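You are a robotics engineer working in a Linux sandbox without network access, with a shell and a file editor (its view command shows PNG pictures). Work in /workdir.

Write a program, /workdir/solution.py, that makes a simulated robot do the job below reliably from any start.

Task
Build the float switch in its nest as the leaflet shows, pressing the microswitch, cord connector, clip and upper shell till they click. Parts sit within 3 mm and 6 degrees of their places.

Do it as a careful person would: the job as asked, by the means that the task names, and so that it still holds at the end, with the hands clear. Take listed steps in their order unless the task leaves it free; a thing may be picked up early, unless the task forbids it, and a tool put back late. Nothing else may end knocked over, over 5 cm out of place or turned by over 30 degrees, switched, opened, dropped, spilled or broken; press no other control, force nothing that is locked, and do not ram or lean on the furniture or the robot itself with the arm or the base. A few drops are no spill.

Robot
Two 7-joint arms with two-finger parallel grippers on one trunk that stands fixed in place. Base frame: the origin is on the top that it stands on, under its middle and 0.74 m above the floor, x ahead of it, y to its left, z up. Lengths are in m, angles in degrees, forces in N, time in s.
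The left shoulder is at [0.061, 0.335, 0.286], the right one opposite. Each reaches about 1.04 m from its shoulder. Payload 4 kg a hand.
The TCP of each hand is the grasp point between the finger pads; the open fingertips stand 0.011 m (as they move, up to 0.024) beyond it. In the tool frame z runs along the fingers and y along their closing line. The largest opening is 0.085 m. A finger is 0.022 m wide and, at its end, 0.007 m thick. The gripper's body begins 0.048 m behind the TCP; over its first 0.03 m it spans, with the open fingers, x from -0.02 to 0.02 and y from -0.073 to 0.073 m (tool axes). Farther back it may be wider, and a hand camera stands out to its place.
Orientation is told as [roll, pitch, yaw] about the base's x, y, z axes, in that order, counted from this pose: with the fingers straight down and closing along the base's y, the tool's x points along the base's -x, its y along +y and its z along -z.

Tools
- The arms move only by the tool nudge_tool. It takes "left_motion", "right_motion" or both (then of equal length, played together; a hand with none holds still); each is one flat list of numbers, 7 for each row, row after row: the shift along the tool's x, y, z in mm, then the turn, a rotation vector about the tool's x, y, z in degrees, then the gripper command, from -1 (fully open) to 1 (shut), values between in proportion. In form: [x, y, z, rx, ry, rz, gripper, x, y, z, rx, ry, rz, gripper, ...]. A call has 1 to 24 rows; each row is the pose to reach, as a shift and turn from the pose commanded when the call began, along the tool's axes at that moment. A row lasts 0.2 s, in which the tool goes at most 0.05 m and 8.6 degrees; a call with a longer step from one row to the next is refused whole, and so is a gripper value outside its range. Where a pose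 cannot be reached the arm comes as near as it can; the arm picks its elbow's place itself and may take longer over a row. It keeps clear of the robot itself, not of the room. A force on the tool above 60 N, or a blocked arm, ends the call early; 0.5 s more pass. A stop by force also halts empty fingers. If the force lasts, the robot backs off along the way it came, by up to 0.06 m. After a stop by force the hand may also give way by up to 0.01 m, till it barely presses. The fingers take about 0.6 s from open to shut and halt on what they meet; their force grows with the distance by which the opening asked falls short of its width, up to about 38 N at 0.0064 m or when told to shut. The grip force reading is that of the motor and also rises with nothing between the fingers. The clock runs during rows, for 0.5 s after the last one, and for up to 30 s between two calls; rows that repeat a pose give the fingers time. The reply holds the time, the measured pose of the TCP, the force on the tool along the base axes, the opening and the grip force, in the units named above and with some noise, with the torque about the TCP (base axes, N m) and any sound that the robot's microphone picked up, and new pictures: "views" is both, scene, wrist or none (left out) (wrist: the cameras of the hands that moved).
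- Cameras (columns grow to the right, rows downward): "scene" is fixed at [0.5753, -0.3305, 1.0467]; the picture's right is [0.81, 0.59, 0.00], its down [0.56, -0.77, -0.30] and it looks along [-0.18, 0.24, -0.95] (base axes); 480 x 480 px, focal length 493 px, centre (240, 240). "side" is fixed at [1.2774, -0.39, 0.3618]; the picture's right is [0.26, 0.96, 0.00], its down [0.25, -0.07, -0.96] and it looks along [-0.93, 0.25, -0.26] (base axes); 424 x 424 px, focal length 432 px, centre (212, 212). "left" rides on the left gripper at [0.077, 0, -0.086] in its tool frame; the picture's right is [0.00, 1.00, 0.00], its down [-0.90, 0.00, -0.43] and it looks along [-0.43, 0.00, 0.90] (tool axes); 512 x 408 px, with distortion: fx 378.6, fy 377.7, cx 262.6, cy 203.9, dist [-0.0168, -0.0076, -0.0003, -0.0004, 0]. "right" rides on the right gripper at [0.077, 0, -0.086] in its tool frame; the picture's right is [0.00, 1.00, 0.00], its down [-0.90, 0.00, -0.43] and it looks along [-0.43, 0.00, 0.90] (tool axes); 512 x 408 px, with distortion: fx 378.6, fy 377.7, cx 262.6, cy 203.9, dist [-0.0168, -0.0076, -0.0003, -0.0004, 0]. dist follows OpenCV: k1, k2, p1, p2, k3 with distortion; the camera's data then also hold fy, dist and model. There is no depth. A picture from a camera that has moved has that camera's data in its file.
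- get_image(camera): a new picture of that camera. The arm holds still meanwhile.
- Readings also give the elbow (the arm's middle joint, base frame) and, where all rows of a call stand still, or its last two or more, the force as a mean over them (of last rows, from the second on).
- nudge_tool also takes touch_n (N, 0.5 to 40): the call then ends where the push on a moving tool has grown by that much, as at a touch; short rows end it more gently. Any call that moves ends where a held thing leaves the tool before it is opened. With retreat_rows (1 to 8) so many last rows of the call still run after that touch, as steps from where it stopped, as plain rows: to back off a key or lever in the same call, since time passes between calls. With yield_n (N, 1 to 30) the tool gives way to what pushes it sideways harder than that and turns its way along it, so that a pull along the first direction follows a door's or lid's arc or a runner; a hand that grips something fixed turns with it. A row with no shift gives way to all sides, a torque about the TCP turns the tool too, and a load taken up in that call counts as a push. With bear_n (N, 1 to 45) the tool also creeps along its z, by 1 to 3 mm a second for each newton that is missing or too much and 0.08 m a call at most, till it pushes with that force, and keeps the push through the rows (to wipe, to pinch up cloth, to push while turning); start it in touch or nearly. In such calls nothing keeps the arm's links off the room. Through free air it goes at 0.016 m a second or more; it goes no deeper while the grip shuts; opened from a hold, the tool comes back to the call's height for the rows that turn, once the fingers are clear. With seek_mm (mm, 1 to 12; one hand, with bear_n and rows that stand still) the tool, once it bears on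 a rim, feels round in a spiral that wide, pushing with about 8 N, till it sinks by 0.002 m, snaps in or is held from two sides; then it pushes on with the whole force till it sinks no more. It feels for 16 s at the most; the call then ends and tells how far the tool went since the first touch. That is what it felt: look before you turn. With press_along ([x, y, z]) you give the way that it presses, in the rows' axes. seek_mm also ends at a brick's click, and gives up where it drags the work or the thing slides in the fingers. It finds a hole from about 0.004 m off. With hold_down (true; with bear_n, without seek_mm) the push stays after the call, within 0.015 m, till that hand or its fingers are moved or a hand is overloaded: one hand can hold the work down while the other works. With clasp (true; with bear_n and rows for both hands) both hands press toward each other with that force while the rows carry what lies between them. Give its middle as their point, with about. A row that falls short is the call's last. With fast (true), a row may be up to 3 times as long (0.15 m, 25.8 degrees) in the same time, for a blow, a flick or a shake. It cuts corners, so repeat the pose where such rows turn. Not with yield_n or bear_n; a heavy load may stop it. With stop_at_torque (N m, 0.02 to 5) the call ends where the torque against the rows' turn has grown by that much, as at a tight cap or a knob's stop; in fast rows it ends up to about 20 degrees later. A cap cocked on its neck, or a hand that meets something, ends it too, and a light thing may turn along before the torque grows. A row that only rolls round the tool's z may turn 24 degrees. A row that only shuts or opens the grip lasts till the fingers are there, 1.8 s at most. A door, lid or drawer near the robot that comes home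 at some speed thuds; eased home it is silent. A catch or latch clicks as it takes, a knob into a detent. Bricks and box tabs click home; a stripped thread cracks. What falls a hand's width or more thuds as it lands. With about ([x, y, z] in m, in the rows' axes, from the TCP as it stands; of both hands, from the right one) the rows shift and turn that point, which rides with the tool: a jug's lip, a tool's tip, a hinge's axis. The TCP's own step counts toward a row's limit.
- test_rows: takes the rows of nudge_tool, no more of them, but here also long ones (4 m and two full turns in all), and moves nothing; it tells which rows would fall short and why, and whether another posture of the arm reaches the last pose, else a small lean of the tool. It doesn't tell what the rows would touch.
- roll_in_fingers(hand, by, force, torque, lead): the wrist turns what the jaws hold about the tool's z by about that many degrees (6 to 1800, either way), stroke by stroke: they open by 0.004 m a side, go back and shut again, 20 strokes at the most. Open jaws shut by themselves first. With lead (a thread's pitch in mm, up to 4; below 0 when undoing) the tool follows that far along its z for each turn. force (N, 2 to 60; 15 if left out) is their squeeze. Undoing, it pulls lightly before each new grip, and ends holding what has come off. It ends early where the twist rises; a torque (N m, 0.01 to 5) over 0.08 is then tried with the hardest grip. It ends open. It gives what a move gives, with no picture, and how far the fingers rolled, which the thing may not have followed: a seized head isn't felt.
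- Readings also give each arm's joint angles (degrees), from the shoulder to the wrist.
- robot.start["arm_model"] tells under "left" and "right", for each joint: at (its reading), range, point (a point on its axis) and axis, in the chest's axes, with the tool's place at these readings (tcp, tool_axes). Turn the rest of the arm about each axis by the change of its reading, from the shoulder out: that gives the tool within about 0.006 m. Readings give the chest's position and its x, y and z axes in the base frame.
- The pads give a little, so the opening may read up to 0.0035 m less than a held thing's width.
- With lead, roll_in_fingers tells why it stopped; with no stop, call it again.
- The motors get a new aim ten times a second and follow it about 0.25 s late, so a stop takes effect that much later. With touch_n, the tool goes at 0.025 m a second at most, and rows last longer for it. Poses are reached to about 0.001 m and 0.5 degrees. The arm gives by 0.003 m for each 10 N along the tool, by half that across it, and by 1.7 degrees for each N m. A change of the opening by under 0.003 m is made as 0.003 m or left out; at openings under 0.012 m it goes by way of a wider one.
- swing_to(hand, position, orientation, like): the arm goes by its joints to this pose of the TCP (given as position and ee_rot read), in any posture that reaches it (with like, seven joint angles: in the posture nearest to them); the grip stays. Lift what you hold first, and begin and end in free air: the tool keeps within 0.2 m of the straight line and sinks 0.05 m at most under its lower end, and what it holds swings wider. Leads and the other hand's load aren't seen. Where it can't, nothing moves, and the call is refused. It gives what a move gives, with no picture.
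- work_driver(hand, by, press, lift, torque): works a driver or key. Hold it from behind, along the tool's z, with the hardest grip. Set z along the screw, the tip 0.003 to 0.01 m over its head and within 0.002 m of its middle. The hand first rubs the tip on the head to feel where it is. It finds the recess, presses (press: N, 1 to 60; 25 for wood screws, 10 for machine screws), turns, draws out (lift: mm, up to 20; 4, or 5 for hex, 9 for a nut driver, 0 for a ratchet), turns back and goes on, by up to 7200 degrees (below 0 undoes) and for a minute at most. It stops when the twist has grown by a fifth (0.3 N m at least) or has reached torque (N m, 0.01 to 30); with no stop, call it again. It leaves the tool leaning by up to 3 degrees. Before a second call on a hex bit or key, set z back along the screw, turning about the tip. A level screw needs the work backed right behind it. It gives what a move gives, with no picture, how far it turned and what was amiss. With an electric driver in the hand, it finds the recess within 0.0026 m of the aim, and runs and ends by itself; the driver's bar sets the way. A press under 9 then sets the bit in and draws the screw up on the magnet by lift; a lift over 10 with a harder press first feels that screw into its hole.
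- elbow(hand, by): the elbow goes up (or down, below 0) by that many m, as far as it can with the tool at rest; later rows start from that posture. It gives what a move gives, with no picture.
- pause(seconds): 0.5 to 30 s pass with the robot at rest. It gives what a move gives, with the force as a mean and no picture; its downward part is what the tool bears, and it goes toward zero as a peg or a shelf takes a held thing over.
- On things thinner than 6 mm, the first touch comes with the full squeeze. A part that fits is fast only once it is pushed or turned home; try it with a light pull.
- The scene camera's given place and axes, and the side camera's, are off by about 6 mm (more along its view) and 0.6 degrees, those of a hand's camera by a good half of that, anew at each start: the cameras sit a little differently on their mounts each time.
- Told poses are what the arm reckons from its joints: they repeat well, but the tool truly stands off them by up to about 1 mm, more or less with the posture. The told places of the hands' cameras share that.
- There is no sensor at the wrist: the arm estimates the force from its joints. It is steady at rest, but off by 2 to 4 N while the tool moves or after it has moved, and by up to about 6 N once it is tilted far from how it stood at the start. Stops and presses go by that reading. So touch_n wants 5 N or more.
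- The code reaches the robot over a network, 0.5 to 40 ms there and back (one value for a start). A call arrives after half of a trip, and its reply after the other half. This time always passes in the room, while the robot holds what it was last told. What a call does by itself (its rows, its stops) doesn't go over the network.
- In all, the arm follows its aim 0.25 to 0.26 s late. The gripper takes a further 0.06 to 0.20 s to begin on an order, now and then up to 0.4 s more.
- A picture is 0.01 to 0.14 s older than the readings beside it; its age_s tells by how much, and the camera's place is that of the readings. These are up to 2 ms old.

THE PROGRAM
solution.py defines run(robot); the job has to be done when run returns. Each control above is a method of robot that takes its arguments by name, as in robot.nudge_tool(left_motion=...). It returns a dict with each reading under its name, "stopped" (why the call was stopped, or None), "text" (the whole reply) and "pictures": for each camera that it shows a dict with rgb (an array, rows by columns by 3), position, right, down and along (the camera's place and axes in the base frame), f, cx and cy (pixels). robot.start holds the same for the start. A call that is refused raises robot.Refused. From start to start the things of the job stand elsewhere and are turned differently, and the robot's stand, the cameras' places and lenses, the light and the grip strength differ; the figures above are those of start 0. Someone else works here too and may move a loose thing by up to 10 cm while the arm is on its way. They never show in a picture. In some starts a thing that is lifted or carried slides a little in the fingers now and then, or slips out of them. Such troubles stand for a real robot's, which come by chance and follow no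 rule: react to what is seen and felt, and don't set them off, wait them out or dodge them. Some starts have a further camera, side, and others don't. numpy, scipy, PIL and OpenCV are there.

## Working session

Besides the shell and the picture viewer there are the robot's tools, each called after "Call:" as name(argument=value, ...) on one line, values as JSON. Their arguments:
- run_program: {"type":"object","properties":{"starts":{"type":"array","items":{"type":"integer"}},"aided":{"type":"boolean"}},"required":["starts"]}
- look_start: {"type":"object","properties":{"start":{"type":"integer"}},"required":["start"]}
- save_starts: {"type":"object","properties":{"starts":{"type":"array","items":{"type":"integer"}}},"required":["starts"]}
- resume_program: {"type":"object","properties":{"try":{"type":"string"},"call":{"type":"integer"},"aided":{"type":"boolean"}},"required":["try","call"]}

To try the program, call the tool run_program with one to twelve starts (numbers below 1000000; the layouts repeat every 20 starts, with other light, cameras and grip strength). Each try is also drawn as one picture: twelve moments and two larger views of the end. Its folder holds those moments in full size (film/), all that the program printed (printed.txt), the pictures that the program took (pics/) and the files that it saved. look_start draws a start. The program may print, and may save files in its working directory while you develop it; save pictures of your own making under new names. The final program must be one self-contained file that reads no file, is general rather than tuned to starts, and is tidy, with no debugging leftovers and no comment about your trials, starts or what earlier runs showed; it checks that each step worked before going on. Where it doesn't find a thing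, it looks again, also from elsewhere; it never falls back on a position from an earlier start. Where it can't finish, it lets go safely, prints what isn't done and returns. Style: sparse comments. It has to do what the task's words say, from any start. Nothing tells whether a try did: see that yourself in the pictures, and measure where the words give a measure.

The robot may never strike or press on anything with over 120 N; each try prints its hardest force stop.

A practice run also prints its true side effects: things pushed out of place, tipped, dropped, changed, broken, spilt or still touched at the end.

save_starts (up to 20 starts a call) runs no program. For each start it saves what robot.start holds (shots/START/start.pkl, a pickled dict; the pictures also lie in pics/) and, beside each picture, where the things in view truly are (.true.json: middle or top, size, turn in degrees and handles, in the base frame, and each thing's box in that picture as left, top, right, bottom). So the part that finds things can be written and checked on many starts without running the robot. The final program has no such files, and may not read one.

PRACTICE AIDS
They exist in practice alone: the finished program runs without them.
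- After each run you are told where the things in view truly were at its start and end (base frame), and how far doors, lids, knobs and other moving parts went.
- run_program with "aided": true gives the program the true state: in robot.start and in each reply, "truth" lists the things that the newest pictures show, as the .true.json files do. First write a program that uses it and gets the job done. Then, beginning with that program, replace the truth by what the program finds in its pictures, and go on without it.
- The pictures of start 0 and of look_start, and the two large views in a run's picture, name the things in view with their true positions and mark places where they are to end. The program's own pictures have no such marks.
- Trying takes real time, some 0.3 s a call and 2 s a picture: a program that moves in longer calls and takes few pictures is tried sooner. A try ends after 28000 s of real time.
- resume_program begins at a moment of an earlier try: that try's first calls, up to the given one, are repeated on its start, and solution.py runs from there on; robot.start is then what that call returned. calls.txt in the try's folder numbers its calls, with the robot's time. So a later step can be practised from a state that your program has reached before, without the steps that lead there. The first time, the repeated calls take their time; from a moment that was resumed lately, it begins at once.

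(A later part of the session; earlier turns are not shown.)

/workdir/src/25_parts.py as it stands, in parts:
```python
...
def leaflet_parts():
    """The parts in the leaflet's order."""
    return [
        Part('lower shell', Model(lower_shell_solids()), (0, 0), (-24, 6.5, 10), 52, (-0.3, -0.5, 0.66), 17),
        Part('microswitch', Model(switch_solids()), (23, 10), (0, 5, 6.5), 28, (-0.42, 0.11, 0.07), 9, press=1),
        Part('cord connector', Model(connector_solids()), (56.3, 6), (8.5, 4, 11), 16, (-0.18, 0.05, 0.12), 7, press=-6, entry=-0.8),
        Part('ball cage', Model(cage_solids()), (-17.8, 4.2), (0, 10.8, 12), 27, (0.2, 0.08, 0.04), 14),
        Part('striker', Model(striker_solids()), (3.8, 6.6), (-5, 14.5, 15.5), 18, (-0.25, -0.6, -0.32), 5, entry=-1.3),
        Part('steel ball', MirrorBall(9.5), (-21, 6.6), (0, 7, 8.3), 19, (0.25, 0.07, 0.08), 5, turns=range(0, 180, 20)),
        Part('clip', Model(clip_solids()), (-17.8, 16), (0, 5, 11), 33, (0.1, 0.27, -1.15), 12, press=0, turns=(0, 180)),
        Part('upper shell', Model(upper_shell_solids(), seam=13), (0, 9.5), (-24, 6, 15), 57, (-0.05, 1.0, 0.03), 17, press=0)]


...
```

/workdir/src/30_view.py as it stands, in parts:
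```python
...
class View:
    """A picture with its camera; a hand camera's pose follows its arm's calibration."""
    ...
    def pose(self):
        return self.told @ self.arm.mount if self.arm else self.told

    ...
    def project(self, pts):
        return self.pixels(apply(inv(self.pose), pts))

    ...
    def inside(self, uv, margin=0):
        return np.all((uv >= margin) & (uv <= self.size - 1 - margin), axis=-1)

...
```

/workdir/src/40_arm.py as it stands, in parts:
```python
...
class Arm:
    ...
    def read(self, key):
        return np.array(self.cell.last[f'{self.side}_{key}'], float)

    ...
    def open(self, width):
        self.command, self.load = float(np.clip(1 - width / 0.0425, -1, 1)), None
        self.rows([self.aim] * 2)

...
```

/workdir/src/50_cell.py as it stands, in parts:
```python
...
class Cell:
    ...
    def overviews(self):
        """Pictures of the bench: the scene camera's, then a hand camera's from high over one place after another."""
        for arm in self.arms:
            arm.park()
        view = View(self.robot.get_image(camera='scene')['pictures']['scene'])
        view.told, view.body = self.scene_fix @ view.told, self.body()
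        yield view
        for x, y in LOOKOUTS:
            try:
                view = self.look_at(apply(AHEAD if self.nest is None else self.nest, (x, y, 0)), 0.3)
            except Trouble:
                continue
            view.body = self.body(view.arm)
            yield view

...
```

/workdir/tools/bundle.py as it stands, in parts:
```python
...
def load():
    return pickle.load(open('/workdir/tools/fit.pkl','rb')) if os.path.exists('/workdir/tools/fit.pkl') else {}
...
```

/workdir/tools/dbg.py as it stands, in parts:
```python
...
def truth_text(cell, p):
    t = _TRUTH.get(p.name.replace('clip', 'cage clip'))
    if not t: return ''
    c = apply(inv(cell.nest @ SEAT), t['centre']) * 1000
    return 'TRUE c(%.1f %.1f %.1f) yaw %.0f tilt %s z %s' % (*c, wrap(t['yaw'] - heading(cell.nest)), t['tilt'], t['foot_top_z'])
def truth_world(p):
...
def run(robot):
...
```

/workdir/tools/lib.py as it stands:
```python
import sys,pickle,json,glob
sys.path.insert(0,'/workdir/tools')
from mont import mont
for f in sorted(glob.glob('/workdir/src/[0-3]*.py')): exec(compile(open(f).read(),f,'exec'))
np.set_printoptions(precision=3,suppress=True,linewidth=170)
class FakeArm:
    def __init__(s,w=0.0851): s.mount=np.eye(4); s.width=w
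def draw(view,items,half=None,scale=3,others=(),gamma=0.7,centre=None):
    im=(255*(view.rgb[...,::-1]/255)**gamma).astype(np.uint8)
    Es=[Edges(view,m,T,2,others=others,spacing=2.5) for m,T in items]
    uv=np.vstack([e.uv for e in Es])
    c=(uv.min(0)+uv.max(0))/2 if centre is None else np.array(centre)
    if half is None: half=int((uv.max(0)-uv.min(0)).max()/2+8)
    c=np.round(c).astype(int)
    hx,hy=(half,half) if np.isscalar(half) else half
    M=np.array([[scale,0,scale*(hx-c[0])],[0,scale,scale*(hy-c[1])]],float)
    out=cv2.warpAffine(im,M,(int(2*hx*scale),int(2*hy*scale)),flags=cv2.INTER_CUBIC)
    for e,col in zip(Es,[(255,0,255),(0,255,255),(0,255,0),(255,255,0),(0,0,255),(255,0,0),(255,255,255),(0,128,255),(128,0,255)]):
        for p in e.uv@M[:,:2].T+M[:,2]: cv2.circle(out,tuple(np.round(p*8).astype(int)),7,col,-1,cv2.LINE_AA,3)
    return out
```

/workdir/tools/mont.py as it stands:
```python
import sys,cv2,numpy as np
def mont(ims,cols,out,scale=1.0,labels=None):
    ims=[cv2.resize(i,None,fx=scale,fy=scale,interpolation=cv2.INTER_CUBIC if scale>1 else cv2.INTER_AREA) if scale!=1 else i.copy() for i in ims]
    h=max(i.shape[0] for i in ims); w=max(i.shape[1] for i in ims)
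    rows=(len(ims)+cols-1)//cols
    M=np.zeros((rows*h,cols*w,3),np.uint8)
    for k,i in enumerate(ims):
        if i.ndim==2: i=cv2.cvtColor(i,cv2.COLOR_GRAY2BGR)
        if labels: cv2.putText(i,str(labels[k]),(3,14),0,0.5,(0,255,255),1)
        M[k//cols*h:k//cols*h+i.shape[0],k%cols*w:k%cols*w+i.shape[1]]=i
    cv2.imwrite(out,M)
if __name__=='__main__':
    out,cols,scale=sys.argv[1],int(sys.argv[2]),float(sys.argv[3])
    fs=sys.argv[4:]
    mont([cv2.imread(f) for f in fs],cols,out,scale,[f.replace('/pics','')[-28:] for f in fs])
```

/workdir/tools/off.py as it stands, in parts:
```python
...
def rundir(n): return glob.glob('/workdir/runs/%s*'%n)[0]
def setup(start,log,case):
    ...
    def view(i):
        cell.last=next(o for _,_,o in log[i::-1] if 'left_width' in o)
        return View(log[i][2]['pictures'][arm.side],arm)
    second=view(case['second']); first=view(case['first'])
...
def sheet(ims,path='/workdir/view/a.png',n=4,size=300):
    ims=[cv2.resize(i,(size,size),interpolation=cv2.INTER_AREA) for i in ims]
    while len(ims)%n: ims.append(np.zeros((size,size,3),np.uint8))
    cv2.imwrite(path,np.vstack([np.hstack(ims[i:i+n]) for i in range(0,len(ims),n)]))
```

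View /workdir/runs/025_start22/film.png

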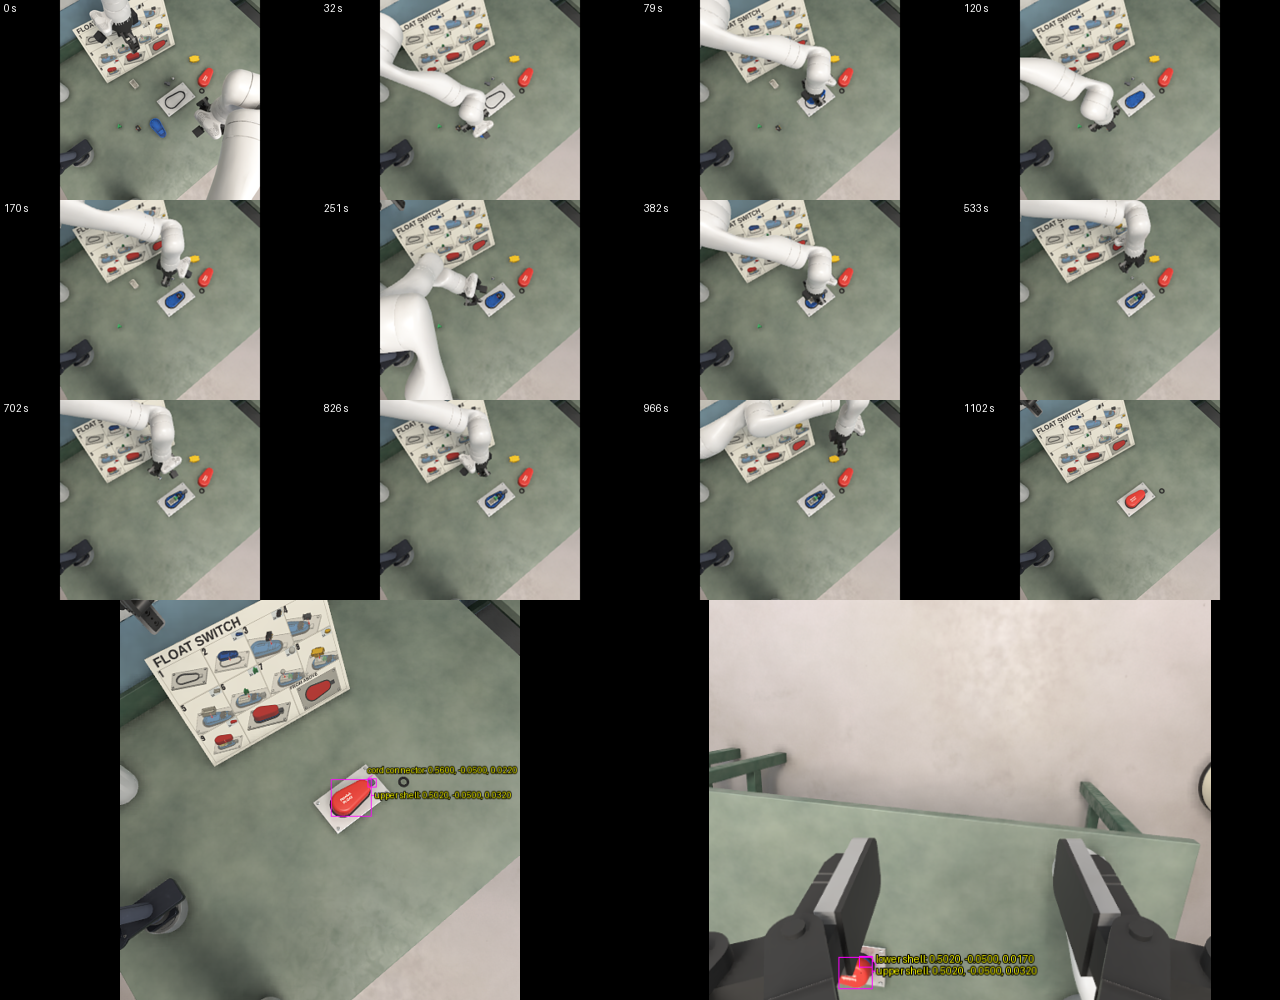

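```bash
cd /workdir && cat > /tmp/a.py <<'EOF'
exec(open('/workdir/tools/off.py').read())
for d in sorted(glob.glob('/workdir/runs/0[12]*')):
    if not os.path.exists(d+'/log.pkl'): continue
    try: start,log=pickle.load(open(d+'/log.pkl','rb'))
    except Exception as e: continue
    for i,(k,a,o) in enumerate(log):
        if 'left the tool' in str(o.get('stopped')):
            s='left' if 'left hand' in o['stopped'] else 'right'
            prev=next(x for x in log[i-1::-1] if s+'_position' in x[2])
            print(d.split('/')[-1],i,k,prev[0],prev[2][s+'_position'],'->',o[s+'_position'],o[s+'_ee_rot'],o['time']-prev[2]['time'],prev[2][s+'_width'])
EOF
python3 /tmp/a.py; python3 tools/rep.py 25 25 200 | sed -n '/start22/,/start23/p' | sed -n '/steel ball/,$p' | cut -c1-200
```

```text
014_start5 144 nudge_tool nudge_tool [0.2899, 0.0585, 0.028] -> [0.2899, 0.0578, 0.0801] [0.0, -0.1, 123.8] 1.5 0.0524
020_start5 295 nudge_tool nudge_tool [0.4302, -0.2092, 0.026] -> [0.4305, -0.2086, 0.0939] [0.1, 0.1, 135.2] 1.5 0.0571
020_start9 221 swing_to nudge_tool [0.7625, -0.1185, 0.0944] -> [0.7232, -0.0794, 0.0949] [0.1, 7.9, -83.5] 4.199999999999989 0.0571
022_start20 120 nudge_tool nudge_tool [0.2592, -0.0378, 0.0359] -> [0.2596, -0.0382, 0.0904] [0.1, 0.0, 13.0] 1.5 0.027
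024_start20 120 nudge_tool nudge_tool [0.2592, -0.0378, 0.0359] -> [0.2595, -0.0382, 0.0902] [0.1, 0.0, 13.0] 8.200000000000017 0.027
025_start21 244 swing_to nudge_tool [0.4818, 0.0083, 0.1067] -> [0.4355, -0.0963, 0.1028] [36.8, -17.0, 156.3] 2.7999999999999545 0.0297
025_start21 392 nudge_tool nudge_tool [0.2945, -0.2096, 0.0366] -> [0.2945, -0.2095, 0.0364] [-6.5, 32.0, -92.0] 1.3000000000000682 0.0473
025_start22 387 swing_to nudge_tool [0.5313, 0.087, 0.115] -> [0.514, 0.0868, 0.0952] [-1.1, 0.0, 5.8] 4.899999999999977 0.0189
    steel ball : TROUBLE TEST DROP of the steel ball 523.7 329
    steel ball : astray steel ball 5.074 0.629 (565.7 48.9 0.2 | -4.5 -16.2 -1.5) lean 16.803 TRUE c(563.0 50.0 10.0) yaw -83.0 tilt 12 z [-0.003, 0.022]
    steel ball : rivals [(2, 2.2, 0.38), (13, 2.0, 0.34), (20, 1.5, 0.27), (17, 1.3, 0.24), (3, 1.2, 0.25)]
    steel ball : grasp (0, 0) False left width 0.019 lie 0.0
    steel ball : set down at (535.6 86.1 -0.0 | 0.0 0.0 -0.1)
    steel ball : astray steel ball 5.59 0.683 (538.3 83.9 0.3 | -12.1 -11.8 0.4) lean 16.803 TRUE c(536.0 86.0 10.0) yaw -159.0 tilt 24 z [-0.004, 0.023]
    steel ball : rivals [(24, 2.1, 0.35), (12, 1.9, 0.35), (36, -0.1, 0.09), (8, -0.3, 0.06), (12, -0.6, 0.02)]
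    steel ball : grasp (0, 0) False left width 0.019 lie 0.0
    steel ball : set down at (535.6 86.1 -0.0 | 0.0 0.0 -0.1)
    steel ball : SLID (-1.0 0.7 1.1 | -0.0 0.0 0.0) kept 0.275 free 0.384 px 5.044 TRUE c(32.8 135.9 69.1) yaw 84 tilt 41 z [0.062, 0.091]
    steel ball : astray steel ball 3.541 0.465 (540.7 85.1 0.1 | -4.5 -16.2 -0.7) lean 16.806 TRUE c(537.0 85.0 10.0) yaw 84.0 tilt 41 z [-0.005, 0.024]
    steel ball : rivals [(38, 1.1, 0.21), (33, 0.9, 0.2), (6, 0.6, 0.18), (24, 0.2, 0.14), (0, 0.2, 0.12)]
    steel ball : grasp (0, 0) False left width 0.019 lie 0.0
    steel ball : set down at (511.6 86.1 -0.0 | 0.0 0.0 -0.1)
    steel ball : [swing_to t=622.3] heard: thud / hardest press of base, trunk or arm so far: 109 N / stops so far: 1 / stopped (left hand): the held thing left the tool; the commanded po
    steel ball : NOTE resync (-2.3 0.9 -1.0 | 1.2 0.0 -6.2)
    steel ball : TROUBLE the steel ball slipped out of the fingers 622.3 388
    steel ball : astray steel ball 3.747 0.491 (512.6 83.8 0.3 | -12.1 11.8 3.5) lean 16.805 TRUE c(515.0 86.0 10.0) yaw 8.0 tilt 25 z [-0.005, 0.024]
    steel ball : rivals [(36, 1.3, 0.31), (38, 1.3, 0.29), (27, 0.5, 0.18), (26, 0.1, 0.12), (18, -0.1, 0.09)]
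    steel ball : grasp (0, 0) False left width 0.019 lie 0.0
    steel ball : set down at (511.6 86.1 -0.0 | 0.0 0.0 -0.1)
    steel ball : astray steel ball 3.384 0.453 (508.7 84.3 0.2 | -12.1 11.8 -2.4) lean 16.806 TRUE c(511.0 86.0 10.0) yaw -121.0 tilt 27 z [-0.004, 0.023]
    steel ball : rivals [(17, 1.7, 0.29), (17, 1.6, 0.28), (17, 1.6, 0.28), (21, 1.5, 0.3), (17, 1.3, 0.25)]
    steel ball : grasp (0, 0) False left width 0.019 lie 0.0
    steel ball : set down at (511.6 86.1 -0.0 | 0.0 0.0 -0.1)
    steel ball : astray steel ball 3.885 0.505 (511.6 84.2 0.2 | -16.3 -4.3 -6.4) lean 16.806 TRUE c(511.0 86.0 10.0) yaw 118.0 tilt 9 z [-0.002, 0.021]
    steel ball : rivals [(35, 1.9, 0.35), (38, 1.7, 0.31), (17, 1.5, 0.26), (38, 1.5, 0.28), (20, 1.4, 0.27)]
    steel ball : grasp (0, 0) False left width 0.019 lie 0.0
    steel ball : set down at (511.6 86.1 -0.0 | 0.0 0.0 -0.1)
    steel ball : SLID (1.1 0.7 0.2 | -0.0 -0.0 -0.0) kept 0.204 free 0.361 px 3.752 TRUE c(7.8 135.9 16.1) yaw 7 tilt 25 z [0.01, 0.037]
    steel ball : astray steel ball 3.349 0.449 (506.7 85.3 0.1 | -4.5 16.2 0.8) lean 16.805 TRUE c(510.0 86.0 10.0) yaw 7.0 tilt 25 z [-0.004, 0.023]
    steel ball : rivals [(26, 1.5, 0.27), (17, 1.3, 0.24), (17, 1.3, 0.23), (17, 1.2, 0.23), (25, 1.2, 0.23)]
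    steel ball : grasp (0, 0) False left width 0.019 lie 0.0
    steel ball : set down at (511.6 86.1 -0.0 | 0.0 0.0 -0.1)
    steel ball : astray steel ball 3.049 0.418 (508.3 85.2 0.1 | -12.1 11.8 -1.8) lean 16.805 TRUE c(511.0 86.0 10.0) yaw -96.0 tilt 41 z [-0.005, 0.024]
    steel ball : rivals [(0, 1.9, 0.31), (0, 1.4, 0.25), (2, 1.0, 0.22), (23, 0.7, 0.19), (3, 0.6, 0.17)]
    steel ball : grasp (0, 0) False left width 0.019 lie 0.0
    steel ball : set down at (511.6 86.1 -0.0 | 0.0 0.0 -0.1)
    steel ball : SLID (0.9 0.5 0.2 | -0.0 -0.0 -0.0) kept 0.197 free 0.437 px 2.955 TRUE c(7.8 135.9 65.1) yaw 137 tilt 27 z [0.06, 0.087]
    steel ball : astray steel ball 3.194 0.433 (507.2 85.1 0.1 | -4.5 16.2 0.8) lean 16.806 TRUE c(511.0 85.0 10.0) yaw 137.0 tilt 27 z [-0.004, 0.023]
    steel ball : rivals [(38, 2.4, 0.36), (41, 1.9, 0.33), (0, 1.4, 0.25), (17, 1.4, 0.24), (17, 1.4, 0.24)]
    steel ball : grasp (0, 0) False left width 0.019 lie 0.0
    steel ball : set down at (511.6 86.1 -0.0 | 0.0 0.0 -0.1)
    steel ball : SLID (1.1 0.5 0.7 | -0.0 -0.0 -0.0) kept 0.198 free 0.443 px 4.247 TRUE c(7.8 135.9 67.1) yaw 42 tilt 20 z [0.061, 0.088]
    steel ball : SLID (1.1 -0.1 0.8 | 0.0 -0.0 -0.0) kept 0.202 free 0.446 px 4.124 TRUE c(5.8 134.9 17.1) yaw 42 tilt 20 z [0.012, 0.039]
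    steel ball : astray steel ball 3.345 0.449 (506.4 84.9 0.2 | -12.1 11.8 -16.0) lean 16.805 TRUE c(509.0 86.0 10.0) yaw 42.0 tilt 20 z [-0.004, 0.023]
    steel ball : rivals [(17, 1.9, 0.33), (17, 1.6, 0.28), (17, 1.6, 0.28), (15, 1.5, 0.29), (17, 1.5, 0.27)]
    steel ball : grasp (0, 0) False left width 0.019 lie 0.0
    steel ball : set down at (511.6 86.1 -0.0 | 0.0 0.0 -0.1)
    steel ball : astray steel ball 4.347 0.553 (511.5 86.4 0.0 | -0.0 -0.0 -14.7) lean 0.001 TRUE c(511.0 86.0 10.0) yaw -62.0 tilt 36 z [-0.005, 0.024]
    steel ball : rivals [(40, 2.2, 0.38), (38, 1.8, 0.31), (16, 1.2, 0.24), (17, 1.0, 0.2), (17, 1.0, 0.2)]
    clip : [nudge_tool t=927.1] left hand out of reach, approached as far as the arm can: row 2 (row 2: joint 4 at its end (1 is at the shoulder); short by 0.002 m and 8.0 degrees) 
    clip : TROUBLE TEST DROP of the clip 932.0 577
    clip : NOTE resync (-13.9 -2.7 3.4 | -9.0 28.8 -4.4)
    clip : astray clip 14.679 0.746 (722.5 64.7 0.1 | 0.0 0.0 -27.8) lean 0.001 TRUE c(722.0 64.0 8.0) yaw -28.0 tilt 0 z [0.0, 0.016]
    clip : rivals [(0, 14.6, 0.75), (0, 14.6, 0.74), (0, 13.5, 0.75), (0, 13.5, 0.75), (180, 8.8, 0.45)]
    upper shell : TROUBLE TEST DROP of the upper shell 1033.2 630
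    upper shell : astray upper shell 12.93 0.852 (696.7 -56.1 -0.8 | -0.0 0.0 22.7) lean 0.008 TRUE c(695.0 -57.0 14.0) yaw 23.0 tilt 0 z [0.0, 0.029]
    upper shell : rivals [(180, 5.6, 0.27), (180, 5.6, 0.27), (176, 5.1, 0.27), (176, 5.1, 0.27), (180, 3.3, 0.2)]
    upper shell : down (0.3 -0.2 2.1 | -0.3 -0.2 0.1) [2.4 0.7 6.4] proud 2.377
## 025_start23 NOT DONE snaps 0 ['END sim time 800.2 calls 509 real 740']
```

```bash
cd /workdir && cat > /tmp/a.py <<'EOF'
exec(open('/workdir/tools/off.py').read())
def crops(run,name,want,most,maxd=0.16):
    start,log=pickle.load(open(rundir(run)+'/log.pkl','rb')); out=[]
    class A: width=0.085; mount=np.eye(4)
    for i,(k,a,o) in enumerate(log):
        if k=='get_image' and a['camera']!='scene':
            for t in o.get('truth',[]):
                if t['name']==name and t['tilt']==want and t['foot_top_z'][0]<0.001:
                    v=View(o['pictures'][a['camera']],A); c=np.array(t['centre']); dist=np.linalg.norm(v.pose[:3,3]-c); uv=v.project(c[None])[0]
                    if dist<maxd and v.inside(uv,30):
                        h=int(0.021*378/dist); im=(255*(v.rgb[...,::-1]/255)**0.6).astype(np.uint8)
                        im=cv2.resize(cv2.getRectSubPix(im,(2*h,2*h),tuple(map(float,uv))),(300,300),interpolation=cv2.INTER_CUBIC)
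                        cv2.putText(im,'%s %d tilt %d'%(run[-2:],i,want),(4,14),0,0.5,(0,255,255),1); out.append((dist,im))
    return [im for _,im in out[::max(1,len(out)//most)][:most]]
ims=crops('025_start23','microswitch',0,3)+crops('025_start23','microswitch',180,5)+crops('025_start22','striker',0,2)+crops('025_start22','striker',180,2)+crops('025_start21','cord connector',0,2)+crops('025_start21','cord connector',180,2)
sheet(ims)
EOF
python3 /tmp/a.py
```

```text
(no output)
```

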